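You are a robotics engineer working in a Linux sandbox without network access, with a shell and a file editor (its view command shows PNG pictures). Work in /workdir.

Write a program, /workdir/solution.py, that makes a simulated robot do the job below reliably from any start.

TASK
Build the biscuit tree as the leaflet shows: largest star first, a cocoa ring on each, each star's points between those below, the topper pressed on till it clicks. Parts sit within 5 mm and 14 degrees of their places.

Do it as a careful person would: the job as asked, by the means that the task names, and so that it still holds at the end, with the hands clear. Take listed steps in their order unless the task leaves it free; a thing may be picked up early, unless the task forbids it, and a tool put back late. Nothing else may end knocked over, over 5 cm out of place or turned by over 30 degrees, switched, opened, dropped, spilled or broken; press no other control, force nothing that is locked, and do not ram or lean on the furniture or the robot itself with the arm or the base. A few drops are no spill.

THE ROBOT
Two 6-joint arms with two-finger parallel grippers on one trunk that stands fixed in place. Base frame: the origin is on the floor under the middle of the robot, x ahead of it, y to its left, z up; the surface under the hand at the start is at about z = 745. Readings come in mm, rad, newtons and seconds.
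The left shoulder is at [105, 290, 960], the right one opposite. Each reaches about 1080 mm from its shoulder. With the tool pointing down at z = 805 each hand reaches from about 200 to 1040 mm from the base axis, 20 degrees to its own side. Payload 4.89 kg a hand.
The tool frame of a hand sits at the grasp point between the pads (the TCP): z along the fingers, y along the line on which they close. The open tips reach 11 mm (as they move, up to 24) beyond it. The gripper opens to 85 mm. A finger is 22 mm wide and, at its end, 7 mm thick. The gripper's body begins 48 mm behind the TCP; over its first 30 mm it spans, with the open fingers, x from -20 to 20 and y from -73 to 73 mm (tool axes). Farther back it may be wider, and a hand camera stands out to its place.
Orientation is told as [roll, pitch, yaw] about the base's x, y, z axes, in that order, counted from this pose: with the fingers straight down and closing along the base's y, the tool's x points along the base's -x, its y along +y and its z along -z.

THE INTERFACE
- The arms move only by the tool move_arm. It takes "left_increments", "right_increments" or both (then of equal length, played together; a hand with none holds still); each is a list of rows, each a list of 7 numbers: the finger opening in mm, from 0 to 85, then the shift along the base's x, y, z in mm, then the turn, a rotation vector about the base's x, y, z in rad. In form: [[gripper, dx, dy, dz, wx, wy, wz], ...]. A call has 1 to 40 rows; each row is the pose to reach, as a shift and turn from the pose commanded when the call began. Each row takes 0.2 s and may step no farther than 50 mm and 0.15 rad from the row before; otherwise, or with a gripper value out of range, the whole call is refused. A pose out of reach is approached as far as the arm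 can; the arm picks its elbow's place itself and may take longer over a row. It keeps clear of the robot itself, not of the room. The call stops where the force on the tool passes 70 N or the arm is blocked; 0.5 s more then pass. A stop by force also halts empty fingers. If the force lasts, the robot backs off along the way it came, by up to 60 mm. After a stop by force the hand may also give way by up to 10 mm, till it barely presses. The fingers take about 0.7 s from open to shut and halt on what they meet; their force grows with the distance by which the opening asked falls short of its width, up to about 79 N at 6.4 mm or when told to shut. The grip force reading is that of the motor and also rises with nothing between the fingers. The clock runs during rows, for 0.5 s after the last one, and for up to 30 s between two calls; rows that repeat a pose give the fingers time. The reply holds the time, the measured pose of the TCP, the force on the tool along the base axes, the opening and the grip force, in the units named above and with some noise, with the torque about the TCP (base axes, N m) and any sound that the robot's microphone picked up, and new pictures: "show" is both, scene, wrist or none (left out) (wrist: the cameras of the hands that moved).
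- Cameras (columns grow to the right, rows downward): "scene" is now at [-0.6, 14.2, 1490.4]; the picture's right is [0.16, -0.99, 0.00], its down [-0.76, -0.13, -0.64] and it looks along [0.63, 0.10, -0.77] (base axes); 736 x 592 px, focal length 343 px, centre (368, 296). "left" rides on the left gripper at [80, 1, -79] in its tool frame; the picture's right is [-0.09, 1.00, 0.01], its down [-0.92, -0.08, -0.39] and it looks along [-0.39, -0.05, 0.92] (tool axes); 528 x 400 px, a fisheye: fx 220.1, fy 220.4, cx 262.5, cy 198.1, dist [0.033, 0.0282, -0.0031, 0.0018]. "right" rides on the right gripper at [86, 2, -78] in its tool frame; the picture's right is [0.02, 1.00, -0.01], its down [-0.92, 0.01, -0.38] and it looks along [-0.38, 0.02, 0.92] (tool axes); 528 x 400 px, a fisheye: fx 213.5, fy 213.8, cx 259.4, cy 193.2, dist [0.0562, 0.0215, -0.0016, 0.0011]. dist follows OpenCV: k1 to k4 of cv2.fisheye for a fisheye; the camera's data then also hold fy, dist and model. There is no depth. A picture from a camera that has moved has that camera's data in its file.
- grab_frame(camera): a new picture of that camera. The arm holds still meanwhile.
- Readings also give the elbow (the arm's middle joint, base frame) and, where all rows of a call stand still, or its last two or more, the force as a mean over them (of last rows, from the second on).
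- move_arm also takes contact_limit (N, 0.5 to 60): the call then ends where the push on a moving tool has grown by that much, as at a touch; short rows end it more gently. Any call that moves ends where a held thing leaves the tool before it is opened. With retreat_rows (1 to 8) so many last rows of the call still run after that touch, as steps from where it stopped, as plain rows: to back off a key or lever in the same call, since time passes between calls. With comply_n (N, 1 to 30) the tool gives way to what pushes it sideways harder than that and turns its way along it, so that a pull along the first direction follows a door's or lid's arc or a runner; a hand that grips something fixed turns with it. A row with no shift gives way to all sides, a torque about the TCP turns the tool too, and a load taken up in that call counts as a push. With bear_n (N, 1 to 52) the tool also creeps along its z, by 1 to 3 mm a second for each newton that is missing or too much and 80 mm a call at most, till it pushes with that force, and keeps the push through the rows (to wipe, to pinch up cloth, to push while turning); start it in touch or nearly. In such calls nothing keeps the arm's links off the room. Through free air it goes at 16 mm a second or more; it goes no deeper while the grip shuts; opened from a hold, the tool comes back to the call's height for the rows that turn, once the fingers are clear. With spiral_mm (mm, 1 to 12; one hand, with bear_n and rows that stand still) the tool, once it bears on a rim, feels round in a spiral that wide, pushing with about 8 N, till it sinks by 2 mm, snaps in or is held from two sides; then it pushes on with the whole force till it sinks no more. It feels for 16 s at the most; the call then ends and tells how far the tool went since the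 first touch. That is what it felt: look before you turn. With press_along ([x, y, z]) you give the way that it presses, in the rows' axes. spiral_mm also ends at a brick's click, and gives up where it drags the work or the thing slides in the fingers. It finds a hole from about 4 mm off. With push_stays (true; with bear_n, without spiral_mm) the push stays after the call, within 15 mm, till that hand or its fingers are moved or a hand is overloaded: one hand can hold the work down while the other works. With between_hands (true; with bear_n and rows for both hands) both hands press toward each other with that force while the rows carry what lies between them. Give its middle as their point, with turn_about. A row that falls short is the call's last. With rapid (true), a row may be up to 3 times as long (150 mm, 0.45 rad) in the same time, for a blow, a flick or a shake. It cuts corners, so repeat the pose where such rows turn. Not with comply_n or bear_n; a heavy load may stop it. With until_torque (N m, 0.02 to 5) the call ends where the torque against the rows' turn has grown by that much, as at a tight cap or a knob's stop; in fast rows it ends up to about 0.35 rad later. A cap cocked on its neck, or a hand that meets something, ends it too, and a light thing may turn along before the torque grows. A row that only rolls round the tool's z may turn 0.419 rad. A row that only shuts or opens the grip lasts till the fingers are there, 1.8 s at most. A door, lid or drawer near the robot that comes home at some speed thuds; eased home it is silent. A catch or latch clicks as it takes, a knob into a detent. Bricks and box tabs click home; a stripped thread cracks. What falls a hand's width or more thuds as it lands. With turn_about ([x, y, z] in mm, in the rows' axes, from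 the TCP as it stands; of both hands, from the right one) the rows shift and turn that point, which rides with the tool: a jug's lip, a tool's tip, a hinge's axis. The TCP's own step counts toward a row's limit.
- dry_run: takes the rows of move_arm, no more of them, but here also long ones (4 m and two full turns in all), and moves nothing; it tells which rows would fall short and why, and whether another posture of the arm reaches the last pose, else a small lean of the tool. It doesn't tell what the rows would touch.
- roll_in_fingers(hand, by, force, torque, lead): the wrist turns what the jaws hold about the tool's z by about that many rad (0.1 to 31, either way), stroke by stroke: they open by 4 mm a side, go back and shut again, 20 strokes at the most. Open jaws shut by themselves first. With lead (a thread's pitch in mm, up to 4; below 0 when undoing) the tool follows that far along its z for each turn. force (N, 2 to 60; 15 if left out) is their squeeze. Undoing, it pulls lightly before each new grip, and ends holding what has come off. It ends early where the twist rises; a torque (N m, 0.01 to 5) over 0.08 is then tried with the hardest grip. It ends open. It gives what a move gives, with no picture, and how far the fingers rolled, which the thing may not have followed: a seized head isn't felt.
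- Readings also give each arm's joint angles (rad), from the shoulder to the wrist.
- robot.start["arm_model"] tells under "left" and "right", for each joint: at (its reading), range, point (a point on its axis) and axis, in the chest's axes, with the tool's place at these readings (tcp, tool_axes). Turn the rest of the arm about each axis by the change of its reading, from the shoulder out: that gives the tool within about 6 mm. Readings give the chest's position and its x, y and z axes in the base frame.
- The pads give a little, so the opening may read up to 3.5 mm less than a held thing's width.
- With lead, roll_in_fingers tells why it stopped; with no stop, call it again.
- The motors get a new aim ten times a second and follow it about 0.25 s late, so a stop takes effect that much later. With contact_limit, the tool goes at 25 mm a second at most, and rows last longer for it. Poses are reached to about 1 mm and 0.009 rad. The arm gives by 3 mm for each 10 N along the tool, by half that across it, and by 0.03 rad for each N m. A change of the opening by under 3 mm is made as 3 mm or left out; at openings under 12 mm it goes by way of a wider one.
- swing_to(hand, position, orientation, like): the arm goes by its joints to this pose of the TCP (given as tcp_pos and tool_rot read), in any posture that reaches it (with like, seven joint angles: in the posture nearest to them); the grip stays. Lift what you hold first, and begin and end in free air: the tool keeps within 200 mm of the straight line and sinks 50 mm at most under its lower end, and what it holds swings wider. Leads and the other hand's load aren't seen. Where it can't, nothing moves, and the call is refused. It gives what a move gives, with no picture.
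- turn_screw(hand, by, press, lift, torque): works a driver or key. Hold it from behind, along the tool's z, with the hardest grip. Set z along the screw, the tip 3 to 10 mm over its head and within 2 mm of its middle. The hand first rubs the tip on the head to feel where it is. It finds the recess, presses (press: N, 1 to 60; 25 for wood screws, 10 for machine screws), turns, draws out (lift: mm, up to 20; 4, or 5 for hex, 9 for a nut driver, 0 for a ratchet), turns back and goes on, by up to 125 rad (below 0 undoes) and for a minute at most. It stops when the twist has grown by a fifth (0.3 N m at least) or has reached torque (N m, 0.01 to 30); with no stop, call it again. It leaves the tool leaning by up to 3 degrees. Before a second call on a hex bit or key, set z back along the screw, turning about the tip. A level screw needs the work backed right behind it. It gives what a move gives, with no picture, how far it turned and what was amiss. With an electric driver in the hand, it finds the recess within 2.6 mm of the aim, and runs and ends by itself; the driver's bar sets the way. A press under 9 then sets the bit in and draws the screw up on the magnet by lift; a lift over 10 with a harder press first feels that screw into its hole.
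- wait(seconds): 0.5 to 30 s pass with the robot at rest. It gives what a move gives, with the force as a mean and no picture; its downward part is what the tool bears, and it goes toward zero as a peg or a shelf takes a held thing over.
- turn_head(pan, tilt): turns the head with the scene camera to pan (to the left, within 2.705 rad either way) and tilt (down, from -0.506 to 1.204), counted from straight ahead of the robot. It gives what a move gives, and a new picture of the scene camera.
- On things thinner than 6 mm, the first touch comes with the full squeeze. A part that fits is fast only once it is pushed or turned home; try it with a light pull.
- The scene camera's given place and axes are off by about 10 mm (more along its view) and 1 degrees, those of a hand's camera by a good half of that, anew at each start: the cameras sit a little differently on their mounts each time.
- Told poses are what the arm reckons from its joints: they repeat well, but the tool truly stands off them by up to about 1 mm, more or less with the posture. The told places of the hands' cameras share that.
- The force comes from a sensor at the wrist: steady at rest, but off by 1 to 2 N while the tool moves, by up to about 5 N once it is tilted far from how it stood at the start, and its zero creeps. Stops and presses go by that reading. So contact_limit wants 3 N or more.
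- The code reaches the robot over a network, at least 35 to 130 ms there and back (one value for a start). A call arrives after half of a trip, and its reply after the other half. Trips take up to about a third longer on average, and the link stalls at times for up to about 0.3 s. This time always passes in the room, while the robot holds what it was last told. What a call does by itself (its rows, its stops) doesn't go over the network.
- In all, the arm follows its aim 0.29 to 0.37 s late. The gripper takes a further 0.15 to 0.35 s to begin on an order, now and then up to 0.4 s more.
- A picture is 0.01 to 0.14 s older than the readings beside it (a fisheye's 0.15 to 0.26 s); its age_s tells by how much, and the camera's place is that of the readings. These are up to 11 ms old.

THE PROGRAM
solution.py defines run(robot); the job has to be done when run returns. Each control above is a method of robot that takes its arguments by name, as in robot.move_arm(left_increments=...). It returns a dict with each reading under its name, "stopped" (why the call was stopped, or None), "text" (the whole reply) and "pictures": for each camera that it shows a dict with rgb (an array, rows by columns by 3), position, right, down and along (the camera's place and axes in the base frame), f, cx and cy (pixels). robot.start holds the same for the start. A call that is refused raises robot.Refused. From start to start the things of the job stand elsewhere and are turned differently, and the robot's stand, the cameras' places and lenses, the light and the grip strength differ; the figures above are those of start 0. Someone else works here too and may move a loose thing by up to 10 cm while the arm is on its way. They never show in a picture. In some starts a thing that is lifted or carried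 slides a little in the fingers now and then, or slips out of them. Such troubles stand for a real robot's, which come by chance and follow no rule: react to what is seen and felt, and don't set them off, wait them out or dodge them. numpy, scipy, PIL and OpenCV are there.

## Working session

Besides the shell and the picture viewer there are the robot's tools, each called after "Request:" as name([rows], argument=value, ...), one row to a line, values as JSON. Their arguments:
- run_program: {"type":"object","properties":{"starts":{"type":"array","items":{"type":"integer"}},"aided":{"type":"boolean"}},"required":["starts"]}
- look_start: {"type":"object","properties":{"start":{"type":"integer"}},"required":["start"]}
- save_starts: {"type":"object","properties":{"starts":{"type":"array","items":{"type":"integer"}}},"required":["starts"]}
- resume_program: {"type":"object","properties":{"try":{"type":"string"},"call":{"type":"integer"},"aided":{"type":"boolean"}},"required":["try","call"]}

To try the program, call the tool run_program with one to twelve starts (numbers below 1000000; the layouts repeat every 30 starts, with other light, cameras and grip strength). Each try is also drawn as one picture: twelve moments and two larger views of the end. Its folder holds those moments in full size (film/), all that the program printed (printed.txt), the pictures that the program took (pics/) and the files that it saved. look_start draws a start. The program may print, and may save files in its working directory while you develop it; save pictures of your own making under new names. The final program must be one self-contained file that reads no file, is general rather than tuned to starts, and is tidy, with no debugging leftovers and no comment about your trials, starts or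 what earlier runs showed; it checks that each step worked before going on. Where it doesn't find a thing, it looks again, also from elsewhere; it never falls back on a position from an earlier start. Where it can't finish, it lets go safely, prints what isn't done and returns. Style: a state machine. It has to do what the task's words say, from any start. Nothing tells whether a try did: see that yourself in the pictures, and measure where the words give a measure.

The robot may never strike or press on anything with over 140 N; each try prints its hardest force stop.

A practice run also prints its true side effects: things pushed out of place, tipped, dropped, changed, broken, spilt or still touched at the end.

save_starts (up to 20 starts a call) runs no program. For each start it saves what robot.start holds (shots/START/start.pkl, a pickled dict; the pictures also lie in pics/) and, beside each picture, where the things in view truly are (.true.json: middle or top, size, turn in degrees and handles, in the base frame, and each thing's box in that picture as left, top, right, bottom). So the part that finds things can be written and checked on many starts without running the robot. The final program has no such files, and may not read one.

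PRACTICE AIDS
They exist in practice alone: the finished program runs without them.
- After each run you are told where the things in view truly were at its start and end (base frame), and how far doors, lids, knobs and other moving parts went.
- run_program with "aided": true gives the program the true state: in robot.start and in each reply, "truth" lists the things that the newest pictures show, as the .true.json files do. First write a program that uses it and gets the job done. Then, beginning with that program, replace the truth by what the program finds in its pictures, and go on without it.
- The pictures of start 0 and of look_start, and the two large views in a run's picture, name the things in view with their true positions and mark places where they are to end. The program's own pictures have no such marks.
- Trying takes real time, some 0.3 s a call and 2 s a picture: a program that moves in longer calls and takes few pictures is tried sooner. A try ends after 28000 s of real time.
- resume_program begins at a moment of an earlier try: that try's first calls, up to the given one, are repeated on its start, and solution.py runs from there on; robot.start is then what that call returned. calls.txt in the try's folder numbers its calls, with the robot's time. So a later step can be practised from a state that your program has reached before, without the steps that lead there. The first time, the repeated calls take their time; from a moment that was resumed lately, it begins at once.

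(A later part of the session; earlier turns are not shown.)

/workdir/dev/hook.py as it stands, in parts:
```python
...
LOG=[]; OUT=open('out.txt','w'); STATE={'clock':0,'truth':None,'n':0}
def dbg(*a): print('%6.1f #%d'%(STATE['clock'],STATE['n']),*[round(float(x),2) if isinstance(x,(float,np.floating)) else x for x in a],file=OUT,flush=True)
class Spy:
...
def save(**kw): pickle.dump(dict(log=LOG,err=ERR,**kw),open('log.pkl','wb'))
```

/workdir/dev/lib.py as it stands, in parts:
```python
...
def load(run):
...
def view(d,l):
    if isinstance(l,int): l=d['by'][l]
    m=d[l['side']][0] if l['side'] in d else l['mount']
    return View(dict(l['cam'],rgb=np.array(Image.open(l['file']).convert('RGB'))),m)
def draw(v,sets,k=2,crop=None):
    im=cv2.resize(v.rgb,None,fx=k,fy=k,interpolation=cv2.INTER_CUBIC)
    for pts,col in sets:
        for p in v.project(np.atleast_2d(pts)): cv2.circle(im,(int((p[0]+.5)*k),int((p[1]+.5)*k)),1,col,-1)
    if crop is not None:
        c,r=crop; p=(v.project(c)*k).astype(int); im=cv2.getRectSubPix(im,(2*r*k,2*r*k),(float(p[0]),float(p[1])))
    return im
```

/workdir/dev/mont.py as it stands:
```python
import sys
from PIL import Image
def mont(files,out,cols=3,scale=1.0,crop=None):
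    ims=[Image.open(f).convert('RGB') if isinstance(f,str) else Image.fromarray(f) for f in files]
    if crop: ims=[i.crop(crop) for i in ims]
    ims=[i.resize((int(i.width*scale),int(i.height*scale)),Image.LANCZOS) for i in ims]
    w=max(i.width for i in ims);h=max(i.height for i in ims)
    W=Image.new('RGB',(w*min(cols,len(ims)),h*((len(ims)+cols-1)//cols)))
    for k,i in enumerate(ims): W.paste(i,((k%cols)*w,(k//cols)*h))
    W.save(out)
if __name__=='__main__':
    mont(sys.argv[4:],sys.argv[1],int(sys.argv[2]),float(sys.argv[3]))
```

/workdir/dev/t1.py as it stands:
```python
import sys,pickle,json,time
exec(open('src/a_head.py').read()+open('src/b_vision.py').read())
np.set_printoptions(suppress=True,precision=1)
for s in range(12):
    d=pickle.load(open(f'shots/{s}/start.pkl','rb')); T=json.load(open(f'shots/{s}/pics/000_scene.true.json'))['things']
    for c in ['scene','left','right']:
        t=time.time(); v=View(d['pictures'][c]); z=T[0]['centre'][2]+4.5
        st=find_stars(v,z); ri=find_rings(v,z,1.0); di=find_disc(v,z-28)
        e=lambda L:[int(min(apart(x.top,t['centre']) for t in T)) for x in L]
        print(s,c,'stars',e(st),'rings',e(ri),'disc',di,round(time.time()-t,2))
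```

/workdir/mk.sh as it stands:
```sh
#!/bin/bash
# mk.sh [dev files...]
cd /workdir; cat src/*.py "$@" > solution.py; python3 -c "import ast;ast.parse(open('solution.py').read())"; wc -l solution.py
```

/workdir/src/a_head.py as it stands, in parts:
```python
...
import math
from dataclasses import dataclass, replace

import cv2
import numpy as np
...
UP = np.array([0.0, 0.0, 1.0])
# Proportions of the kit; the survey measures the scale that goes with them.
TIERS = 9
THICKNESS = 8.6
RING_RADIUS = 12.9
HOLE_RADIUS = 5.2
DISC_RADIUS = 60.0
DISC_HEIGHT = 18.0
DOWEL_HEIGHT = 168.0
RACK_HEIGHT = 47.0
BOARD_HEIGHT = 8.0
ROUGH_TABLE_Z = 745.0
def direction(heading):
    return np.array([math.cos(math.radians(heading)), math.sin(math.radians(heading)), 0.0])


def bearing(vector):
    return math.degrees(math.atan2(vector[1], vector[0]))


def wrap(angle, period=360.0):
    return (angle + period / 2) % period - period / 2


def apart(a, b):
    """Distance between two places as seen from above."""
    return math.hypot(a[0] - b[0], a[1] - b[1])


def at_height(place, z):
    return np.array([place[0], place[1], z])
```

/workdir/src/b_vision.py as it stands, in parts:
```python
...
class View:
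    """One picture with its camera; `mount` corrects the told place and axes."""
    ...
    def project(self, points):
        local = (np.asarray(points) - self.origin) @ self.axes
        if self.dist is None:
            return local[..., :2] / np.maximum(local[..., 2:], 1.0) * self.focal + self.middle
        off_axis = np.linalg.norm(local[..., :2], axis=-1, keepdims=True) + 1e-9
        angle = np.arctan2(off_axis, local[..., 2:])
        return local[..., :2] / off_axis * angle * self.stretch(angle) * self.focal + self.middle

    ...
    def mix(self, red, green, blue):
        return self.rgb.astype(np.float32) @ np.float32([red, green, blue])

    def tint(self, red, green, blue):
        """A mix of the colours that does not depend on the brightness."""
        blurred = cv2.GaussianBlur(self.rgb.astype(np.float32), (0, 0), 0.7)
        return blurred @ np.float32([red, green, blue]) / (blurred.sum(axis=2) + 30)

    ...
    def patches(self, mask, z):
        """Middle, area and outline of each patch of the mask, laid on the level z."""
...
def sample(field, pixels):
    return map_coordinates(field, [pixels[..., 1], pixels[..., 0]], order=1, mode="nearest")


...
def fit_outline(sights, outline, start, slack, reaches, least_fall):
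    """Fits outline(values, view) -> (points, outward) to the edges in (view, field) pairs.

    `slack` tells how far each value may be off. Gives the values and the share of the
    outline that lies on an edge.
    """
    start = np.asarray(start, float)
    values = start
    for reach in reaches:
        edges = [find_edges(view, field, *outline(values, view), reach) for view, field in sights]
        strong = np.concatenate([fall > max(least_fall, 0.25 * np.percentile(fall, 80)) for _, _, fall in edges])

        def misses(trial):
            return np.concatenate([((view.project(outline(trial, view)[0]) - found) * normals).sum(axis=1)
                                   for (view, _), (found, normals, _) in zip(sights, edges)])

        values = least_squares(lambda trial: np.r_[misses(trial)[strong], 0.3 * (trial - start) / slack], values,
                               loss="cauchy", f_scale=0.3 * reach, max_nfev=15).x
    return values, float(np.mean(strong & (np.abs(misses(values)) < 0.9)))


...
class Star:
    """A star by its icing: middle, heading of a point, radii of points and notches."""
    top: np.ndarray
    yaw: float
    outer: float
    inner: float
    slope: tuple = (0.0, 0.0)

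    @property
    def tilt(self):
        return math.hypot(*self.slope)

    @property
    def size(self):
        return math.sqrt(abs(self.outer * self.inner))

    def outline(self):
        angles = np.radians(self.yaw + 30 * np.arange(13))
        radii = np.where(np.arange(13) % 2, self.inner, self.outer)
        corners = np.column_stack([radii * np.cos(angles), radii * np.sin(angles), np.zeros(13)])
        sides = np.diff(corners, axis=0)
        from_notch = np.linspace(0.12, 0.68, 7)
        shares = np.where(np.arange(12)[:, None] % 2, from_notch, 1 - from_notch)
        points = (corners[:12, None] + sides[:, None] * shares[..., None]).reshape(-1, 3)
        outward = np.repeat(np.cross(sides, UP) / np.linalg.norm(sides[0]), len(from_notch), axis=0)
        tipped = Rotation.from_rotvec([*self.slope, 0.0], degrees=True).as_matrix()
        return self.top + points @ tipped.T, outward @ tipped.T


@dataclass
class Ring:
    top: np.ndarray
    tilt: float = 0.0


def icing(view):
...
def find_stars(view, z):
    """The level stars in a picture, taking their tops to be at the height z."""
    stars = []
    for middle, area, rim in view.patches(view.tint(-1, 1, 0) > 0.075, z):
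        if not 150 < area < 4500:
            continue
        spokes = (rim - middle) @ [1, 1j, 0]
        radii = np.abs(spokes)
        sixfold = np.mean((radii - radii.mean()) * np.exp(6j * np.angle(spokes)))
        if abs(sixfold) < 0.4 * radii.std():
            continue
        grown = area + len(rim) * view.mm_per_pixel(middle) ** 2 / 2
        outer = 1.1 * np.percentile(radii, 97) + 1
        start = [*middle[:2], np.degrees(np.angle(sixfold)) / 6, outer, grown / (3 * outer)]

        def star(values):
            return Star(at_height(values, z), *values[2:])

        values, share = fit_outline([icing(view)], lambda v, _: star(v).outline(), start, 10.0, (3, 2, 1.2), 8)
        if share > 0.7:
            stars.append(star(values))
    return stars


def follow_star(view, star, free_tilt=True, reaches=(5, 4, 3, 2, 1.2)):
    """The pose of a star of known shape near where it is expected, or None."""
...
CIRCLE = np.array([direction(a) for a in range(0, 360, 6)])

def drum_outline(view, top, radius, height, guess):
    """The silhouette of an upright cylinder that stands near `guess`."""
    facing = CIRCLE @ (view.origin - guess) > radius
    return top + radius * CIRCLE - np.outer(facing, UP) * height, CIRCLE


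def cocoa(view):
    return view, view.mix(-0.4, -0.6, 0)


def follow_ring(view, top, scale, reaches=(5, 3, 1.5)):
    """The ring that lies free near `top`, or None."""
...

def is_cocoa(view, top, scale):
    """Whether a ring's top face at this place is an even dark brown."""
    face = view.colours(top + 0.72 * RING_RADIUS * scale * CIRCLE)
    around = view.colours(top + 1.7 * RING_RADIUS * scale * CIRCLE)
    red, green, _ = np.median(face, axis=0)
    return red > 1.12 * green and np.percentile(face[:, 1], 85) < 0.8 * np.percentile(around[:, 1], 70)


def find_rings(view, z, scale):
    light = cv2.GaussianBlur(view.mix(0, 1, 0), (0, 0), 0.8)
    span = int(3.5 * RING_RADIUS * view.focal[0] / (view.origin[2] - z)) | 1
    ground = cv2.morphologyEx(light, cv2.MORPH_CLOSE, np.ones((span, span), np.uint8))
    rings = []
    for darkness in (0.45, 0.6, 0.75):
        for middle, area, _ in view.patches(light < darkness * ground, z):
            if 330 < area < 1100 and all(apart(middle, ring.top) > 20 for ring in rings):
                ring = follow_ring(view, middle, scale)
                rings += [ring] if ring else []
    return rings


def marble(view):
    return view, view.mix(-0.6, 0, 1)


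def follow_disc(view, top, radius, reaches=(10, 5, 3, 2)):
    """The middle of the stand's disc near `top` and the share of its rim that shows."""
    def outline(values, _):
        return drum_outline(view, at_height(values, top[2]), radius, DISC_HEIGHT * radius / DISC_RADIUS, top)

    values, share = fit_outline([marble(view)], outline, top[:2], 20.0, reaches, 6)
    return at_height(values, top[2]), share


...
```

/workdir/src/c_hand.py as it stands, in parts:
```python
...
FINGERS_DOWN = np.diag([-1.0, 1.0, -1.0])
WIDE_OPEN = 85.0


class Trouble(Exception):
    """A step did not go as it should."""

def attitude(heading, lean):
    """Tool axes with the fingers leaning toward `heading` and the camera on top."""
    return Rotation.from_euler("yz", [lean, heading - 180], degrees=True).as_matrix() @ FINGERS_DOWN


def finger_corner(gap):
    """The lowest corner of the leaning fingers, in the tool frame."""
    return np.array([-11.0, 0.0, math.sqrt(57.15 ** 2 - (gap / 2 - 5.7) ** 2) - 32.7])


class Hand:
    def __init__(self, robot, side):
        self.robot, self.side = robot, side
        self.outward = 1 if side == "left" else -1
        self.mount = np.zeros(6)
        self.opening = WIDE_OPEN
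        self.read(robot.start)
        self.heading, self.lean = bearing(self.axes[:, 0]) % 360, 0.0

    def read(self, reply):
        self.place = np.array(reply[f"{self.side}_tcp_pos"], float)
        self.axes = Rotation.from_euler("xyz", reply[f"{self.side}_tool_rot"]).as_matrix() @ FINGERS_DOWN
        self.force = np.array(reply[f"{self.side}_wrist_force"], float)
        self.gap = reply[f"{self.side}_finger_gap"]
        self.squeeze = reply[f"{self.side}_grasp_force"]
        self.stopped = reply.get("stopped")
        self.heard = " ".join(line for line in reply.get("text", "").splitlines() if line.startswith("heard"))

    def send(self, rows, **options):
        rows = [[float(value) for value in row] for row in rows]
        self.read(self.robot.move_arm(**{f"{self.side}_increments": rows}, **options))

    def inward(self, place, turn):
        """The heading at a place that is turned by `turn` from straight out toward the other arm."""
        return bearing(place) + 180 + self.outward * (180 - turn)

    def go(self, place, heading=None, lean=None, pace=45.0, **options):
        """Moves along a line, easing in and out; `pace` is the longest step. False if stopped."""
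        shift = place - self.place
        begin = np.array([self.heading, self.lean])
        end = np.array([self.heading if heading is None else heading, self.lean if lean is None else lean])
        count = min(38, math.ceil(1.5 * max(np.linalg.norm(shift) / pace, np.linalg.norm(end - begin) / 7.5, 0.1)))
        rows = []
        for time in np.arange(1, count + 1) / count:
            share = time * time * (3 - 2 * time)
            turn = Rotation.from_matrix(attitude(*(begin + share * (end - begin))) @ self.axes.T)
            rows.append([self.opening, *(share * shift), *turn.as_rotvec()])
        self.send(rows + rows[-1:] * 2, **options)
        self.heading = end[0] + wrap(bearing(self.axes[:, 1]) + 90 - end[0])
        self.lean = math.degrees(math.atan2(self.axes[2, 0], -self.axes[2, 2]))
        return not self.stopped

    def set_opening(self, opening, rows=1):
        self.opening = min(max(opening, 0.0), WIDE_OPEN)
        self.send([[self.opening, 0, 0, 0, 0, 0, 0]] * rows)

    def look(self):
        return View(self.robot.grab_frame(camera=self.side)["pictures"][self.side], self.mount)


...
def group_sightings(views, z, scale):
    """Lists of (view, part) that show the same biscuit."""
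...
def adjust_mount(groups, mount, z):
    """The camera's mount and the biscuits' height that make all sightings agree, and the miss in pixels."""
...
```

View /workdir/v/m2.png

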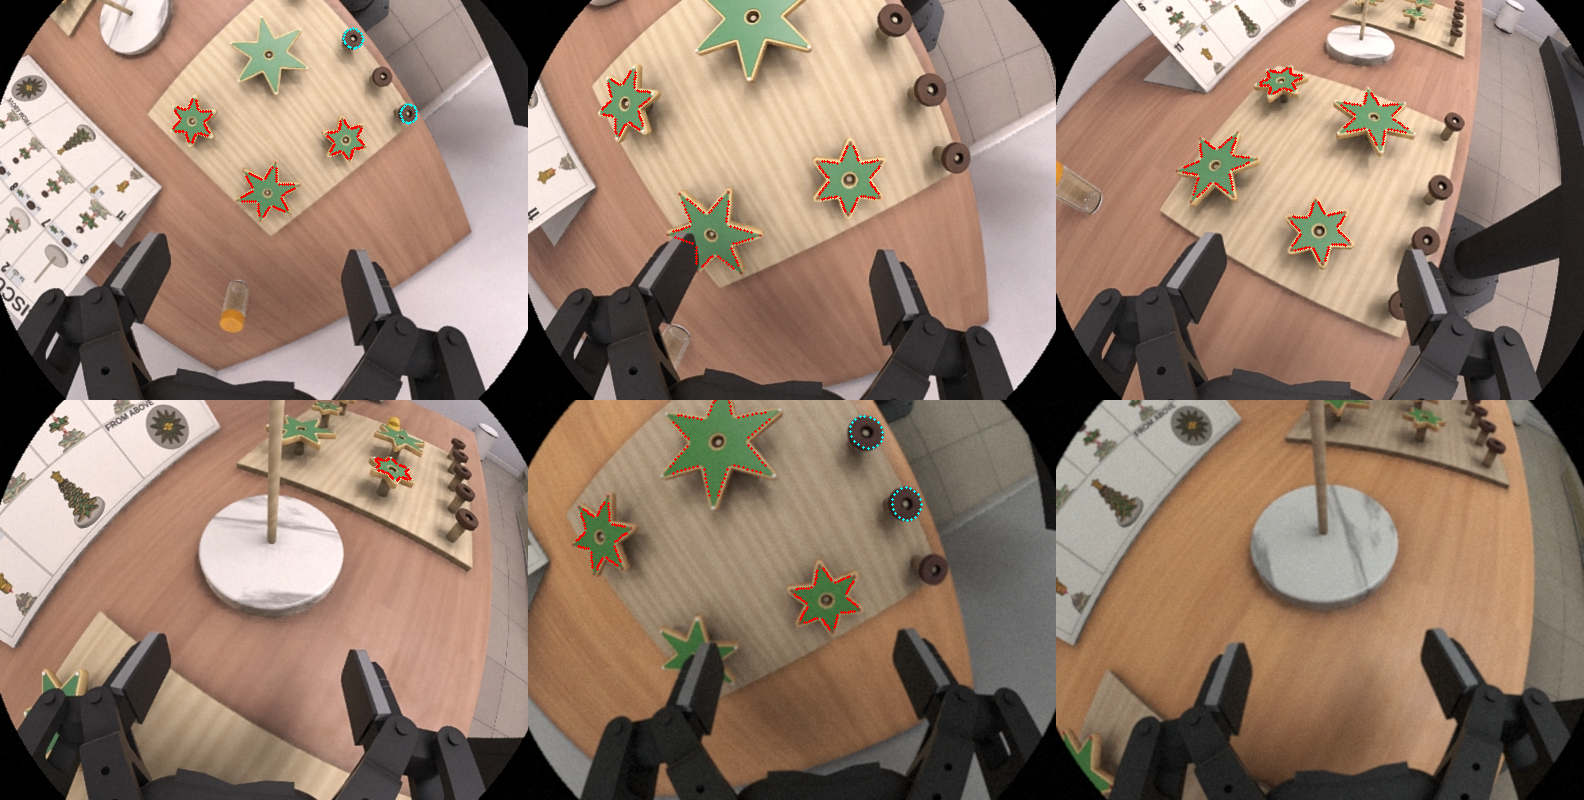

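```bash
cd /workdir && python3 - <<'E'
s=open('src/b_vision.py').read()
a=s.index('def find_rings('); b=s.index('def marble(')
s=s[:a]+'''def find_rings(view, z, scale):
    darkness = -np.log(view.mix(0.2, 0.8, 0) + 10)
    places = find_circles(view, darkness, z, RING_RADIUS * scale, 0.55, 0.1)
    return [ring for ring in (follow_ring(view, place, scale) for place in places[:25]) if ring]


'''+s[b:]
a=s.index('def follow_disc(')
s=s[:a]+'''def follow_disc(view, top, scale, reaches=(12, 6, 3, 2)):
    """The middle of the stand's disc near `top`, or None."""
    def outline(values, _):
        return drum_outline(view, at_height(values, top[2]), values[2], DISC_HEIGHT * scale, top)

    values, share = fit_outline([marble(view)], outline, [*top[:2], DISC_RADIUS * scale], [20, 20, 2], reaches, 6)
    if share > 0.45 and abs(values[2] / (DISC_RADIUS * scale) - 1) < 0.13:
        return at_height(values, top[2])
    return None


def find_disc(view, z, scale):
    """The middle of the stand's pale disc anywhere in the picture, or None."""
    places = find_circles(view, view.tint(-0.5, -0.5, 1), z, DISC_RADIUS * scale, 0.72, 0.012)
    found = (follow_disc(view, place, scale) for place in places[:3])
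    return next((top for top in found if top is not None), None)
'''
s=s.replace('''def cocoa(view):''','''def find_circles(view, field, z, radius, bore, least):
    """Places on the level z, best first, where the field drops all round at the radius."""
    pitch = radius / 9
    reach = 1.6 * (view.origin[2] - z)
    x, y = np.meshgrid(*(np.arange(-reach, reach, pitch) + middle for middle in view.origin[:2]))
    grid = np.stack([x, y, np.full_like(x, z)], axis=-1)
    plan = sample(field, view.project(grid))
    offsets = np.add.outer(1j * np.arange(-14, 15), np.arange(-14, 15)) / 9
    inside = (abs(offsets) > bore) & (abs(offsets) < 0.95)
    outside = (abs(offsets) > 1.1) & (abs(offsets) < 1.45)
    drops = []
    for turn in np.exp(2j * np.pi * np.arange(6) / 6):
        sector = abs(np.angle(offsets * turn)) < np.pi / 6
        kernel = (inside & sector) / np.sum(inside & sector) - (outside & sector) / np.sum(outside & sector)
        drops.append(cv2.filter2D(plan, -1, kernel))
    drops = np.sort(drops, axis=0)
    score = np.where(drops[1] > least, drops[:4].mean(axis=0), 0)
    peaks = (score == cv2.dilate(score, np.ones((21, 21), np.uint8))) & (score > least)
    return grid[peaks][np.argsort(-score[peaks])]


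def cocoa(view):''')
s=s.replace('''    stars = []
    for middle, area, rim in view.patches(view.tint(-1, 1, 0) > 0.075, z):
        if not 150 < area < 4500:
            continue''','''    greenness = view.tint(-1, 1, 0)
    stars = []
    for middle, area, rim in (patch for level in (0.035, 0.07, 0.01) for patch in view.patches(greenness > level, z)):
        if not 150 < area < 4500 or any(apart(middle, known.top) < 25 for known in stars):
            continue''')
s=s.replace("    start = np.asarray(start, float)\n    values = start","    start, slack = np.asarray(start, float), np.asarray(slack, float)\n    values = start")
open('src/b_vision.py','w').write(s)
s=open('src/a_head.py').read()
s=s.replace("DISC_HEIGHT = 18.0","DISC_HEIGHT = 18.8").replace("RACK_HEIGHT = 47.0","RACK_HEIGHT = 46.3")
open('src/a_head.py','w').write(s)
E
cat > dev/t2.py <<'E'
exec(open('/workdir/dev/lib.py').read())
for s,sc in [(0,1),(2,1.038),(4,1.02),(8,1.015)]:
    d=load(f'011_start{s}'); T=json.load(open(f'shots/{s}/pics/000_scene.true.json'))['things']
    rows={}
    out=[]
    for l in d['log']:
        v=view(d,l); z=d[l['side']][1]; t=time.time()
        st=find_stars(v,z); ri=find_rings(v,z,sc); di=find_disc(v,z-27.5*sc,sc)
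        e=lambda L:[int(min(apart(x.top,t['centre']) for t in T)) for x in L]
        out.append(f"{l['n']}:{len(st)}s{len(ri)}r{[x for x in e(ri) if x>2] or ''}"+('' if di is None else '(%.1f %.1f)'%tuple(di[:2])))
        for x in st:
            i=min(range(0,16,2),key=lambda i:apart(x.top,T[i]['centre']))
            if apart(x.top,T[i]['centre'])>20: i=16
            if apart(x.top,v.origin)<130 and l['n'] not in (5,35): rows.setdefault(i,[]).append((x.outer,x.inner,x.size))
    print(s,' '.join(out),round(time.time()-t,1))
    print('   ',' | '.join('%.1f %.1f %.2f±%.2f'%(*np.mean(rows[i],0),np.std(rows[i],0)[2]) for i in sorted(rows)))
E
python3 dev/t2.py; sed -i 's/find_disc(v,z-28)/find_disc(v,z-28,1.0)/' dev/t1.py; python3 dev/t1.py | awk '{print $1,$2,$(NF-4),$(NF-3),$(NF-2),$(NF-1)}' | paste - - -
```

```text
0 5:4s4r(567.5 144.8) 7:3s4r 9:4s4r(565.3 148.4) 11:3s3r 13:4s4r(565.4 147.8) 15:4s3r(565.2 147.8) 18:4s3r(565.9 148.7) 20:7s4r(565.8 148.9) 22:1s0r 35:5s5r[59](565.3 152.1) 37:4s5r[59](565.4 147.4) 39:5s4r(564.6 149.7) 41:5s5r[59] 43:5s4r[59](564.1 147.5) 45:5s3r(564.6 147.2) 48:4s5r(566.1 148.2) 50:7s5r[3, 4, 45](566.0 147.7) 52:0s0r(566.0 148.2) 0.4
    47.8 19.1 30.21±0.07 | 43.5 18.1 28.02±0.00 | 35.8 16.1 23.97±0.02 | 31.6 15.1 21.85±0.03 | 28.2 14.2 19.99±0.06
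2 5:4s3r 7:3s3r 9:4s4r 11:3s4r 13:2s3r 15:3s3r(642.5 62.3) 18:4s2r(638.4 64.7) 20:6s3r(637.7 64.5) 22:0s0r(640.6 61.5) 35:5s5r[60](639.5 64.7) 37:4s5r[60] 39:5s5r[60] 41:4s5r[60] 43:5s4r[60](638.9 64.3) 45:5s5r[60](639.4 64.6) 48:4s3r(639.4 64.6) 50:7s5r[49](639.2 64.9) 52:1s0r(639.2 64.7) 0.4
    53.9 20.8 33.48±0.06 | 37.4 16.7 24.96±0.08 | 32.9 15.6 22.65±0.09 | 29.5 14.7 20.82±0.03
4 5:4s3r(622.8 -14.2) 7:3s0r 9:4s3r 11:3s0r 13:3s1r 15:4s3r(618.1 -11.1) 18:4s5r[58](620.0 -11.1) 20:5s5r[58](619.5 -10.5) 22:1s0r 35:5s5r[59](620.2 -10.8) 37:5s4r[59] 39:5s5r[60](620.1 -10.8) 41:4s5r[59] 43:5s5r[60](619.7 -11.9) 45:5s4r(620.6 -11.7) 48:6s3r[3](620.8 -11.6) 50:7s5r[4](620.3 -11.9) 52:2s0r(621.1 -10.8) 0.4
    53.5 20.7 33.28±0.06 | 49.0 19.6 30.95±0.00 | 43.0 18.1 27.91±0.00 | 40.3 17.3 26.36±0.18 | 33.0 15.5 22.58±0.06 | 28.7 14.3 20.28±0.22 | 25.3 13.2 18.28±0.00
8 5:4s4r 7:4s4r 9:4s4r(510.3 158.7) 11:3s4r 13:4s3r(510.4 158.1) 15:4s3r(510.6 157.9) 18:5s4r(509.4 159.0) 20:7s4r(509.2 158.3) 22:6s2r[3](509.1 158.0) 35:5s5r[58](509.2 160.8) 37:4s4r[58] 39:5s5r[58](509.8 159.8) 41:4s5r[58] 43:4s4r(508.5 158.0) 45:5s4r(508.7 158.6) 48:3s1r(509.5 158.6) 50:7s1r(509.0 158.5) 52:0s0r(510.1 161.5) 0.4
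    52.8 20.5 32.91±0.02 | 36.6 16.4 24.48±0.04 | 32.3 15.3 22.24±0.08 | 28.9 14.3 20.35±0.10
0 scene disc [518.8 152.8 763.5]	0 left disc [563.5 157.7 763.5]	0 right disc [564.5 151. 763.5]
1 scene disc [602.1 63.5 762.5]	1 left disc [605.5 80.8 762.5]	1 right disc [611.4 79.5 762.5]
2 scene disc [631.4 54.8 774.5]	2 left disc [633.1 63.9 774.5]	2 right disc [644. 62.1 774.5]
3 scene disc [578.3 180.4 757.5]	3 left disc [599.6 181.7 757.5]	3 right disc [599.2 188.7 757.5]
4 scene disc [588.5 -12.3 773.5]	4 left disc [622.9 -21.2 773.5]	4 right disc [627.2 -12.2 773.5]
5 scene disc [568.1 -40.1 762.5]	5 left disc [593.1 -40.7 762.5]	5 right disc [585.5 -43.7 762.5]
6 scene disc [655.2 -70. 773.5]	6 left disc [661.4 -70.5 773.5]	6 right disc [664.7 -62. 773.5]
7 scene disc [611.1 4.6 756.5]	7 left disc [606.5 27.2 756.5]	7 right disc [602. 14.6 756.5]
8 scene disc [510.6 152.2 757.5]	8 left disc [505.6 145.2 757.5]	8 right disc [511.5 161.3 757.5]
9 scene disc [686.3 13. 755.5]	9 left disc [654.3 16.9 755.5]	9 right disc [651.1 7.8 755.5]
10 scene disc [631.1 63.4 759.5]	10 left disc [635.1 79.5 759.5]	10 right disc [633.4 75.5 759.5]
11 scene [ 615.7 -108.5 766.5]	11 left disc [617.1 -79.7 766.5]	11 right disc [624.2 -81. 766.5]
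```

```bash
cd /workdir && cat > dev/t3.py <<'E'
exec(open('/workdir/dev/lib.py').read())
ims=[]
for s,sc in [(0,1),(2,1.038),(4,1.027),(8,1.02)]:
    d=load(f'011_start{s}')
    for n in (18,20,48,50):
        l=d['by'][n]; v=view(d,l); z=d[l['side']][1]-27.5*sc
        top=find_disc(v,z,sc); o=[]
        for f,least in ((marble(v),6),((v,v.tint(-0.5,-0.5,1)),0.01),((v,v.tint(-1,0,1)),0.01)):
            val,share=fit_outline([f],lambda x,_:drum_outline(v,at_height(x,z),x[2],DISC_HEIGHT*sc,top),[*top[:2],60*sc],20,(6,3,2),least)
            o.append('%s r/sc %.2f share %.2f'%(val[:2],val[2]/sc,share))
        print(s,n,' | '.join(o))
        if n in (18,48): ims.append(draw(v,[(top+np.outer([150,155,160,165,170],UP)*sc,(255,0,0))],6,(top+UP*160,22)))
    l=d['by'][39]; v=view(d,l); t=v.tint(0.5,0.5,-1); print('yellow',np.percentile(t,[50,90,99,99.7,99.9]))
mont(ims,'v/m2.png',4,1.0)
E
python3 dev/t3.py
```

```text
0 18 [565.91 148.71] r/sc 62.15 share 0.97 | [565.92 148.94] r/sc 63.59 share 0.97 | [565.93 148.93] r/sc 63.59 share 0.97
0 20 [565.76 148.95] r/sc 62.42 share 0.97 | [565.8 149.1] r/sc 63.67 share 0.98 | [565.79 149.09] r/sc 63.66 share 0.97
0 48 [566.13 148.2 ] r/sc 62.20 share 0.97 | [566.44 148.17] r/sc 63.40 share 0.97 | [566.48 148.16] r/sc 63.31 share 0.97
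0 50 [566.04 147.74] r/sc 62.15 share 0.97 | [566.09 147.54] r/sc 63.29 share 0.97 | [566.11 147.53] r/sc 63.25 share 0.97
yellow [0.01 0.09 0.11 0.14 0.24]
2 18 [638.36  64.73] r/sc 62.33 share 0.95 | [638.38  64.94] r/sc 63.15 share 0.98 | [638.39  64.93] r/sc 63.14 share 0.98
2 20 [637.66  64.5 ] r/sc 62.42 share 0.97 | [637.55  64.55] r/sc 63.18 share 0.97 | [637.55  64.52] r/sc 63.18 share 0.97
2 48 [639.44  64.6 ] r/sc 62.25 share 0.97 | [639.5   64.51] r/sc 63.01 share 0.97 | [639.48  64.5 ] r/sc 62.99 share 0.97
2 50 [639.2   64.87] r/sc 62.35 share 0.97 | [639.18  64.76] r/sc 63.07 share 0.97 | [639.17  64.75] r/sc 63.06 share 0.97
yellow [0.04 0.16 0.17 0.25 0.3 ]
4 18 [619.98 -11.16] r/sc 61.71 share 0.97 | [620.   -10.99] r/sc 62.56 share 0.97 | [620.02 -10.98] r/sc 62.53 share 0.97
4 20 [619.52 -10.56] r/sc 61.91 share 0.97 | [619.62 -10.55] r/sc 62.72 share 0.97 | [619.64 -10.53] r/sc 62.69 share 0.97
4 48 [620.82 -11.55] r/sc 61.93 share 0.97 | [621.02 -11.68] r/sc 62.95 share 0.97 | [621.02 -11.69] r/sc 62.93 share 0.97
4 50 [620.36 -11.9 ] r/sc 62.13 share 0.97 | [620.41 -11.95] r/sc 63.01 share 0.97 | [620.38 -11.96] r/sc 62.99 share 0.97
yellow [0.07 0.12 0.13 0.15 0.22]
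8 18 [509.47 158.93] r/sc 61.69 share 0.95 | [509.53 158.98] r/sc 62.47 share 0.97 | [509.52 159.  ] r/sc 62.45 share 0.97
8 20 [509.24 158.3 ] r/sc 61.74 share 0.97 | [509.32 158.38] r/sc 62.50 share 0.97 | [509.31 158.39] r/sc 62.49 share 0.97
8 48 [509.42 158.61] r/sc 61.70 share 0.97 | [509.56 158.55] r/sc 62.60 share 0.97 | [509.55 158.55] r/sc 62.58 share 0.97
8 50 [509.02 158.57] r/sc 61.63 share 0.97 | [509.03 158.52] r/sc 62.48 share 0.97 | [509.04 158.52] r/sc 62.46 share 0.97
yellow [0.06 0.12 0.14 0.27 0.3 ]
```

View /workdir/v/m2.png

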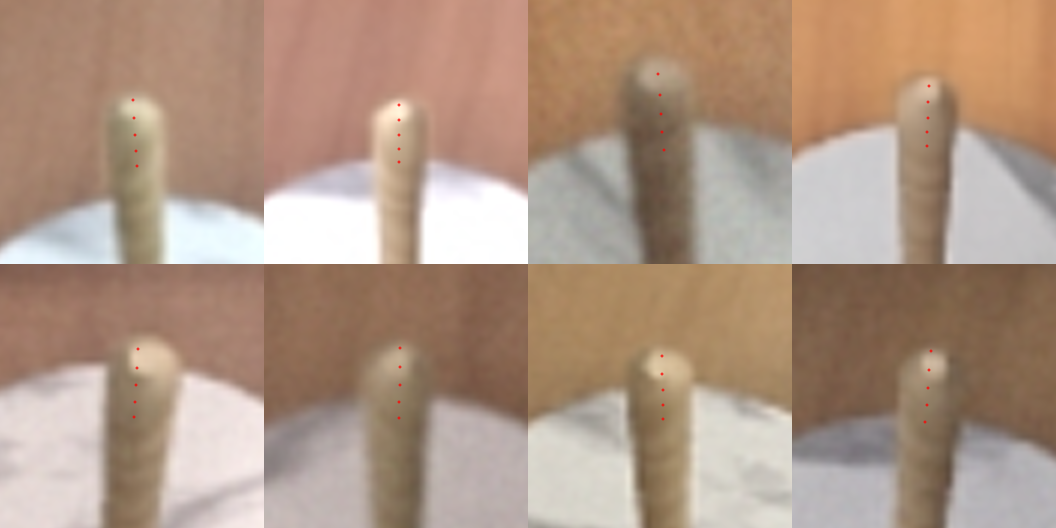

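```bash
cd /workdir && python3 - <<'E'
s=open('src/a_head.py').read()
s=s.replace("DISC_RADIUS = 60.0","DISC_RADIUS = 62.0").replace("DOWEL_HEIGHT = 168.0","DOWEL_HEIGHT = 167.0").replace("BOARD_HEIGHT = 8.0","BOARD_HEIGHT = 8.8").replace("TIERS = 9\n","TIERS = 9\nMEAN_STAR_SIZE = 24.0\n")
s=s.replace("from dataclasses import dataclass, replace\n","from dataclasses import dataclass, replace\nfrom enum import Enum, auto\n")
open('src/a_head.py','w').write(s)

s=open('src/b_vision.py').read()
s=s.replace('''class Ring:
    top: np.ndarray
    tilt: float = 0.0
''','''class Ring:
    top: np.ndarray
    yaw: float = 0.0
    slope: tuple = (0.0, 0.0)
''')
s=s.replace('''    @property
    def tilt(self):
        return math.hypot(*self.slope)

''','')
s=s.replace('''def is_cocoa(''','''def follow_held_ring(view, ring, heading, scale):
    """The ring between the fingers, from its hole and the free parts of its rim, or None."""
    rim = CIRCLE[abs(CIRCLE @ direction(heading)) > 0.6]

    def outline(values, _):
        top = at_height(values, ring.top[2])
        outer = drum_outline(view, top, RING_RADIUS * scale * values[2], THICKNESS * scale, ring.top, rim)
        return outer

    values, share = fit_outline([cocoa(view)], outline, [*ring.top[:2], 1.0], [5, 5, 0.1], (5, 3, 1.5), 5)
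    found = at_height(values, ring.top[2])
    return replace(ring, top=found) if share > 0.5 and abs(values[2] - 1) < 0.1 else None


def is_cocoa(''')
s=s.replace('''def drum_outline(view, top, radius, height, guess):
    """The silhouette of an upright cylinder that stands near `guess`."""
    facing = CIRCLE @ (view.origin - guess) > radius
    return top + radius * CIRCLE - np.outer(facing, UP) * height, CIRCLE''','''def drum_outline(view, top, radius, height, guess, spokes=CIRCLE):
    """The silhouette of an upright cylinder that stands near `guess`."""
    facing = spokes @ (view.origin - guess) > radius
    return top + radius * spokes - np.outer(facing, UP) * height, spokes''')
a=s.index('def marble('); b=s.index('def find_disc(')
s=s[:a]+'''def follow_disc(view, top, scale):
    """The middle of the stand's disc near `top`, or None."""
    def outline(values, _):
        return drum_outline(view, at_height(values, top[2]), values[2], DISC_HEIGHT * scale, top)

    radius = DISC_RADIUS * scale
    rough, _ = fit_outline([(view, view.tint(-1, 0, 1))], outline, [*top[:2], radius], [20, 20, 0.1], (8, 4), 0.01)
    values, share = fit_outline([(view, view.mix(-0.6, 0, 1))], outline, [*rough[:2], radius], 5.0, (4, 2.5, 2), 6)
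    return at_height(values, top[2]) if share > 0.4 and abs(values[2] / radius - 1) < 0.1 else None


'''+s[b:]
open('src/b_vision.py','w').write(s)

s=open('src/c_hand.py').read()
a=s.index('class Hand:'); b=s.index('    def set_opening')
s=s[:a]+'''class Hand:
    def __init__(self, robot, side):
        self.robot, self.side = robot, side
        self.outward = 1 if side == "left" else -1
        self.foot = np.add(robot.start["chest position"], robot.start["arm_model"][side]["point"][0])
        self.mount = np.zeros(6)
        self.opening = WIDE_OPEN
        self.read(robot.start)
        self.aimed_place, self.aimed_axes = self.place, self.axes
        self.heading, self.lean = (bearing(self.axes[:, 1]) + 90) % 360, 0.0

    def read(self, reply):
        self.place = np.array(reply[f"{self.side}_tcp_pos"], float)
        self.axes = Rotation.from_euler("xyz", reply[f"{self.side}_tool_rot"]).as_matrix() @ FINGERS_DOWN
        self.force = np.array(reply[f"{self.side}_wrist_force"], float)
        self.gap = reply[f"{self.side}_finger_gap"]
        self.squeeze = reply[f"{self.side}_grasp_force"]
        self.stopped = reply["stopped"]
        self.heard = " ".join(line for line in reply["text"].splitlines() if line.startswith("heard"))

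    def send(self, rows, **options):
        rows = [[float(value) for value in row] for row in rows]
        self.read(self.robot.move_arm(**{f"{self.side}_increments": rows}, **options))

    def inward(self, turn):
        """The heading that is turned by `turn` from straight ahead toward the other arm."""
        return 180 + self.outward * (180 - turn)

    def best_heading(self, place, lean, wished, first, step):
        """Of the headings `first` + n * `step`, one near `wished` that leaves the arm room to fold."""
        def cost(heading):
            wrist = place - WRIST_LENGTH * attitude(heading, lean)[:, 2]
            return abs(heading - wished) + max(0.0, ROOM_TO_FOLD - apart(wrist, self.foot))

        nearest = wished + wrap(first - wished, step)
        return min((heading for heading in nearest + step * np.arange(-8, 9) if 30 < heading < 330), key=cost)

    def go(self, place, heading=None, lean=None, pace=45.0, **options):
        """Moves along a line, easing in and out; `pace` is the longest step. False if it was stopped."""
        shift = place - self.aimed_place
        begin = np.array([self.heading, self.lean])
        end = np.array([self.heading if heading is None else heading, self.lean if lean is None else lean])
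        count = min(39, math.ceil(1.5 * max(np.linalg.norm(shift) / pace, np.linalg.norm(end - begin) / 7.0, 0.1)))
        rows = []
        for time in np.arange(1, count + 1) / count:
            share = time * time * (3 - 2 * time)
            turn = Rotation.from_matrix(attitude(*(begin + share * (end - begin))) @ self.aimed_axes.T)
            rows.append([self.opening, *(share * shift), *turn.as_rotvec()])
        self.send(rows + rows[-1:], **options)
        miss = self.place - place
        if not self.stopped and np.linalg.norm(miss) < 3:
            self.aimed_place, self.aimed_axes = place + 0.2 * miss, attitude(*end)
            self.heading, self.lean = end
            return True
        self.aimed_place = self.place
        if np.linalg.norm(end - begin) > 0.1 or not self.stopped:
            self.aimed_axes = self.axes
            self.heading = (bearing(self.axes[:, 1]) + 90) % 360
            self.lean = math.degrees(math.atan2(self.axes[2, 0], -self.axes[2, 2]))
        if not options:
            raise Trouble(f"the {self.side} hand did not get where it was sent")
        return False

'''+s[b:]
s=s.replace("WIDE_OPEN = 85.0\n","WIDE_OPEN = 85.0\nWRIST_LENGTH = 242.0\nROOM_TO_FOLD = 370.0\nLEAST_JAW_STEP = 3.3\n")
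s=s.replace('''    def look(self):''','''    def pinch(self, width, squeeze):
        """Closes on a brittle thing in steps finer than the jaws make in one go."""
        opening, last = width + 1.5, width - 4.0
        while opening > last:
            self.set_opening(opening + LEAST_JAW_STEP)
            self.set_opening(opening, rows=3)
            if self.squeeze >= squeeze:
                return True
            if self.squeeze > 0.5:
                last = max(last, opening - 0.7)
            opening -= 0.15 if self.squeeze > 0.5 else 0.45
        return self.squeeze >= 1.0

    def look(self):''')
open('src/c_hand.py','w').write(s)
E
cat > src/e_build.py <<'E'


# ---------------------------------------------------------------- grips

USUAL_LEAN = 38.0
FLAT_LEAN = 54.0
CAMERA_HEADROOM = 112.0


@dataclass
class Grip:
    """How a part is taken. The fingers' corner goes `back` behind its middle and `depth` under its top."""
    twist: float
    step: float
    lean: float
    back: float
    depth: float
    width: float
    squeeze: float


def star_radius(star, scale):
    return 1.84 * star.size - 7.0 * scale


def star_grip(star, scale):
    """By the pair of points nearest to the star's middle that the jaws can span."""
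    radius = star_radius(star, scale)
    reach, blunt = radius - 1.6 * scale, 5.1 * scale
    for spread in (90, 60, 30):
        back, across, _ = direction(spread)
        width = 2 * reach * across + blunt * back
        if width < 74:
            break
    squeeze = 4.0 if spread == 30 else 2.5
    return Grip(spread, 60.0, USUAL_LEAN, reach * back, THICKNESS * scale + 3.0, width, squeeze)


def ring_grip(scale, dowel_left):
    """Leaning further where the dowel would otherwise meet the camera."""
    lean = FLAT_LEAN if dowel_left > CAMERA_HEADROOM else USUAL_LEAN
    return Grip(22.5, 45.0, lean, 0.0, THICKNESS * scale + 1.0, 2 * RING_RADIUS * scale, 1.0)


# ---------------------------------------------------------------- the job

class State(Enum):
    SURVEY = auto()
    CHOOSE = auto()
    LOCATE = auto()
    GRIP = auto()
    AIM = auto()
    THREAD = auto()
    CHECK = auto()
    FINISH = auto()
    END = auto()


class Builder:
    def __init__(self, robot):
        self.robot = robot
        self.hands = [Hand(robot, "left"), Hand(robot, "right")]
        self.hand = self.hands[0]
        self.scale = 1.0
        self.rack_z = ROUGH_TABLE_Z + RACK_HEIGHT
        self.disc = None
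        self.boards = {}
        self.table_yaw = 0.0
        self.stars, self.rings, self.tree = [], [], []
        self.part = self.grip = self.held = None

    def run(self):
        state = State.SURVEY
        while state is not State.END:
            state = getattr(self, state.name.lower())()

    # ---- heights and places

    def level(self, height):
        """The z of a height above the table in the kit's proportions."""
        return self.rack_z + (height - RACK_HEIGHT) * self.scale

    @property
    def tip(self):
        return at_height(self.disc, self.level(DISC_HEIGHT + DOWEL_HEIGHT))

    @property
    def seat(self):
        """Where the top of the next biscuit belongs."""
        return at_height(self.disc, self.level(DISC_HEIGHT + THICKNESS * (len(self.tree) + 1)))

    @property
    def wanted_yaw(self):
        return self.table_yaw + 30.0 * (len(self.tree) // 2)

    def facing(self, hand):
        return self.table_yaw + hand.inward(85)

    def hand_for(self, place):
        return self.hands[0 if (place - self.disc) @ direction(self.table_yaw + 90) > 0 else 1]

    def travel(self, hand, place, heading, lean):
        """Up, across above the dowel's tip, and down."""
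        z = max(self.level(DISC_HEIGHT + DOWEL_HEIGHT) + 45, place[2])
        if apart(hand.place, place) > 25 or abs(heading - hand.heading) > 20:
            if hand.place[2] < z - 10:
                hand.go(at_height(hand.place, z))
            hand.go(at_height(place, z), heading, lean)
        if np.linalg.norm(place - hand.place) > 1.5 or (heading, lean) != (hand.heading, hand.lean):
            hand.go(place, heading, lean)

    def rest(self, hand):
        hand.opening = WIDE_OPEN
        self.travel(hand, at_height(self.boards[hand], self.tip[2] + 60), hand.inward(100), 25.0)

    def follow(self, view, part):
        if isinstance(part, Star):
            return follow_star(view, part)
        ring = follow_ring(view, part.top, self.scale)
        return ring and replace(part, top=ring.top)

    # ---- the part in the hand

    def note_hold(self, part):
        self.held = (part, self.hand.place, self.hand.axes, self.hand.heading)

    def carried(self):
        """Where the held part is by now, if it has not slid."""
        part, place, axes, heading = self.held
        turn = Rotation.from_matrix(self.hand.axes @ axes.T)
        normal = (turn * Rotation.from_rotvec([*part.slope, 0.0], degrees=True)).apply(UP)
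        return replace(part, top=self.hand.place + turn.apply(part.top - place),
                       yaw=part.yaw + self.hand.heading - heading,
                       slope=tuple(np.degrees(np.arcsin(np.cross(UP, normal)[:2]))))

    def see_held(self, view):
        expected = self.carried()
        if isinstance(expected, Star):
            part = follow_star(view, expected)
        else:
            part = follow_held_ring(view, expected, self.hand.heading, self.scale)
        if part is None:
            raise Trouble("the biscuit is not in the fingers as it should be")
        self.note_hold(part)
        return part

    # ---- states

    def survey(self):
        z = self.level(DISC_HEIGHT)
        found = (find_disc(View(self.robot.start["pictures"][name]), z, 1.0) for name in ("left", "right", "scene"))
        self.disc = next(disc for disc in found if disc is not None)
        for hand in self.hands:
            beside = self.disc + [-30, 330 * hand.outward, 0]
            self.travel(hand, at_height(beside, self.rack_z + 250), hand.inward(160), 5.0)
        groups, heights = [], []
        for hand in self.hands:
            views = [hand.look()]
            parts = find_stars(views[0], self.rack_z) + find_rings(views[0], self.rack_z, 1.0)
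            middle = np.mean([part.top for part in parts if self.hand_for(part.top) is hand], axis=0)
            for turn, lean, height in ((125, 48, 110), (125, 5, 160), (45, 10, 150), (95, 45, 110), (100, 25, 190)):
                heading = hand.inward(turn)
                hand.go(middle - direction(heading) * (30 + lean) + UP * height, heading, lean)
                views.append(hand.look())
            z = self.rack_z
            for _ in range(2):
                seen = group_sightings([View(view.picture, hand.mount) for view in views], z, 1.0)
                hand.mount, z, miss = adjust_mount(seen, hand.mount, z)
            groups += [group for group in seen if self.hand_for(group[0][1].top) is hand]
            heights.append(z)
            self.boards[hand] = middle
        self.rack_z = float(np.mean(heights))
        parts = [min(group, key=lambda seen: apart(seen[0].origin, seen[1].top))[1] for group in groups]
        self.stars = sorted((part for part in parts if isinstance(part, Star)), key=lambda star: -star.size)
        self.rings = [part for part in parts if isinstance(part, Ring)]
        if len(self.stars) != TIERS or len(self.rings) < TIERS:
            raise Trouble("not all biscuits were seen")
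        self.scale = np.mean([star.size for star in self.stars]) / MEAN_STAR_SIZE
        yaws = []
        for hand in self.hands:
            row = sorted((ring for ring in self.rings if self.hand_for(ring.top) is hand), key=lambda ring: ring.top[1])
            yaws.append(np.median([bearing(b.top - a.top) for i, a in enumerate(row) for b in row[i + 1:]]) - 90)
            for ring in row:
                ring.yaw = yaws[-1]
        self.table_yaw = float(np.mean(yaws))
        self.disc = at_height(self.disc, self.level(DISC_HEIGHT))
        return State.CHOOSE

    def choose(self):
        if len(self.tree) == 2 * TIERS:
            return State.FINISH
        if len(self.tree) % 2:
            self.rings.sort(key=lambda ring: apart(ring.top, self.disc))
            self.part = self.rings.pop(0)
            self.grip = ring_grip(self.scale, self.tip[2] - self.seat[2])
        else:
            self.part = self.stars.pop(0)
            self.grip = star_grip(self.part, self.scale)
        return State.LOCATE

    def grip_place(self, heading):
        grip = self.grip
        corner = self.part.top - grip.back * direction(heading) - grip.depth * UP
        return corner - attitude(heading, grip.lean) @ finger_corner(grip.width)

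    def locate(self):
        hand, grip = self.hand_for(self.part.top), self.grip
        if hand is not self.hand:
            self.rest(self.hand)
            self.hand = hand
        heading = hand.best_heading(self.part.top, grip.lean, self.facing(hand), self.part.yaw + grip.twist, grip.step)
        hand.opening = WIDE_OPEN
        self.travel(hand, self.grip_place(heading) + 40 * UP - 15 * direction(heading), heading, grip.lean)
        self.part = self.follow(hand.look(), self.part)
        if self.part is None:
            raise Trouble("the biscuit is not where it was")
        return State.GRIP

    def take(self):
        hand, grip = self.hand, self.grip
        heading = hand.heading + wrap(self.part.yaw + grip.twist - hand.heading, grip.step)
        place = self.grip_place(heading)
        hand.opening = min(grip.width + 11, WIDE_OPEN)
        hand.go(place + 22 * UP, heading, pace=10)
        if not hand.go(place, pace=5, contact_limit=4):
            raise Trouble("the fingers met something on the way down")
        if not hand.pinch(grip.width, grip.squeeze):
            raise Trouble("the fingers found nothing")
        self.note_hold(self.part)
        hand.go(place + 14 * UP, pace=4)
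        self.see_held(hand.look())
        return State.AIM

    def aim(self):
        hand, part = self.hand, self.carried()
        if isinstance(part, Star):
            first, step, radius = hand.heading + self.wanted_yaw - part.yaw, 60.0, part.outer
        else:
            first, step, radius = self.facing(hand), 10.0, RING_RADIUS
        heading = hand.best_heading(self.disc, hand.lean, self.facing(hand), first, step)
        aside = (2.2 * radius + 25) * direction(heading - 90 * hand.outward)
        self.travel(hand, self.tip + 50 * UP - 80 * direction(heading) + aside, heading, hand.lean)
        view = hand.look()
        part = self.see_held(view)
        self.disc = follow_disc(view, self.disc, self.scale) if self.tree else find_disc(view, self.disc[2], self.scale)
        if self.disc is None:
            raise Trouble("the stand was not seen")
        for _ in range(3):
            miss = self.tip + (THICKNESS + 7) * UP - part.top
            if np.linalg.norm(miss[:2]) < 0.8:
                break
            hand.go(hand.place + miss, pace=25)
            part = self.see_held(hand.look())
        return State.THREAD

    def thread(self):
        hand, grip = self.hand, self.grip
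        below = grip.depth - THICKNESS * self.scale
        drop = 1.0 + (below if isinstance(self.part, Ring) or not self.tree else 0.0)
        corner = hand.axes @ finger_corner(grip.width)
        place = at_height(hand.aimed_place, self.seat[2] + drop - grip.depth - corner[2])
        hand.go(place, pace=6, contact_limit=4)
        if hand.place[2] > place[2] + 4:
            raise Trouble("the biscuit did not go down the dowel")
        self.part = replace(self.see_held(hand.look()), top=self.seat, slope=(0.0, 0.0))
        hand.set_opening(hand.opening + 12, rows=2)
        hand.go(hand.place + 16 * UP, pace=8)
        return State.CHECK

    def check(self):
        hand = self.hand
        hand.opening = WIDE_OPEN
        hand.go(hand.place + 30 * UP - 30 * direction(hand.heading), pace=15)
        part = self.follow(hand.look(), self.part)
        if part is None or apart(part.top, self.disc) > 4:
            raise Trouble("the biscuit is not in its place")
        self.tree.append(part)
        return State.CHOOSE

    def finish(self):
        self.rest(self.hand)
        return State.END


def run(robot):
    Builder(robot).run()
E
sed -i 's/    GRIP = auto()/    TAKE = auto()/; s/State.GRIP/State.TAKE/' src/e_build.py
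cat > dev/trace.py <<'E'
def tr(p):
    T=STATE['truth']
    if not T or p is None: return ''
    kind='star' if isinstance(p,Star) else 'ring'
    c=[t for t in T if kind in t['name']]
    if not c: return ''
    t=min(c,key=lambda t:np.linalg.norm(np.array(t['centre'])+UP*4.3-p.top))
    return 'TRUE d=%s dyaw=%.0f tilt=%s'%(np.round(np.array(t['centre'])+UP*4.3-p.top,1),wrap(t['yaw']+30-p.yaw,60) if kind=='star' else wrap(t['yaw']-p.yaw,45),t['tilt'])
def short(p): return None if p is None else '%s %s yaw %.1f sl %s'%(type(p).__name__,np.round(p.top,1),p.yaw%60,np.round(p.slope,1))
def wrapm(cls,name,after):
    f=getattr(cls,name)
    def g(self,*a,**k):
        pre=self.carried() if name=='see_held' else None
        r=f(self,*a,**k); after(self,r,a,pre); return r
    setattr(cls,name,g)
def _held(b,r,a,pre): dbg('  held d',np.round(r.top-pre.top,1),'dyaw',r.yaw-pre.yaw,'sl',np.round(r.slope,1),'gf',b.hand.squeeze,tr(r))
wrapm(Builder,'see_held',_held)
wrapm(Builder,'follow',lambda b,r,a,pre: dbg('  follow',short(r),'' if r is None else np.round(r.top-a[1].top,1),tr(r)))
wrapm(Builder,'survey',lambda b,r,a,pre: dbg('survey scale %.3f'%b.scale,'rack',b.rack_z,'yaw',b.table_yaw,'disc',b.disc,np.array([s.size for s in b.stars]),[h.mount[:3] for h in b.hands]))
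wrapm(Builder,'choose',lambda b,r,a,pre: dbg('CHOOSE',len(b.tree),short(b.part),b.grip and 'tw %.0f lean %.0f w %.1f'%(b.grip.twist,b.grip.lean,b.grip.width)))
wrapm(Builder,'aim',lambda b,r,a,pre: dbg('  aim',b.hand.side,'h',b.hand.heading,'disc',b.disc))
JAW=[]
wrapm(Hand,'set_opening',lambda h,r,a,pre: JAW.append((h.opening,h.gap,h.squeeze)))
_pinch=Hand.pinch
def pinch(self,width,squeeze):
    JAW.clear(); r=_pinch(self,width+EXTRA,squeeze)
    dbg('  pinch',self.side,'h %.0f w %.1f'%(self.heading,width),' '.join('%+.2f:%.1f'%(o-width,f) for o,g,f in JAW[1::2]),'gap-w %.1f'%(self.gap-width),r); return r
Hand.pinch=pinch
EXTRA=0
B=None
_look2=Hand.look
def look2(self):
    import sys,copy
    v=_look2(self); LOG[-1]['tag']=sys._getframe(1).f_code.co_name
    p=B.carried() if B.held and LOG[-1]['tag'] in('take','aim','thread') else B.part
    LOG[-1].update(k=len(B.tree),disc=B.disc,heading=self.heading,lean=self.lean,part=p and (type(p).__name__,dict(vars(p))))
    return v
Hand.look=look2
def run(robot):
    global B
    B=Builder(Spy(robot))
    try: B.run()
    except Exception: dbg(traceback.format_exc()); print(traceback.format_exc()[-300:])
    save(scale=B.scale,rack=B.rack_z,**{h.side:(h.mount,B.rack_z) for h in B.hands})
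E
cat > dev/e10.py <<'E'
EXTRA=1.5
def topper_views(b,r,a,pre):
    hand=b.hands[1]; v=hand.look(); z=b.rack_z
    ys=[(a,m) for m,a,_ in v.patches(v.tint(0.5,0.5,-1)>0.2,z-25) if apart(m,b.boards[hand])<200 and all(apart(m,s.top)>50 for s in b.stars) and a<2500]
    dbg('yellow',ys)
    if ys:
        m=max(ys,key=lambda y:y[0])[1]
        for turn,lean,up,back in [(50,50,45,60),(130,50,45,60),(130,25,50,30),(180,-10,55,0),(100,-10,55,0),(40,-10,55,0),(60,35,55,20)]:
            h=hand.inward(turn)
            hand.go(at_height(m,z)-direction(h)*back+UP*up,h,lean); hand.look()
    b.rest(hand)
wrapm(Builder,'survey',topper_views)
E
./mk.sh dev/hook.py dev/trace.py dev/e10.py
```

```text
846 solution.py
```

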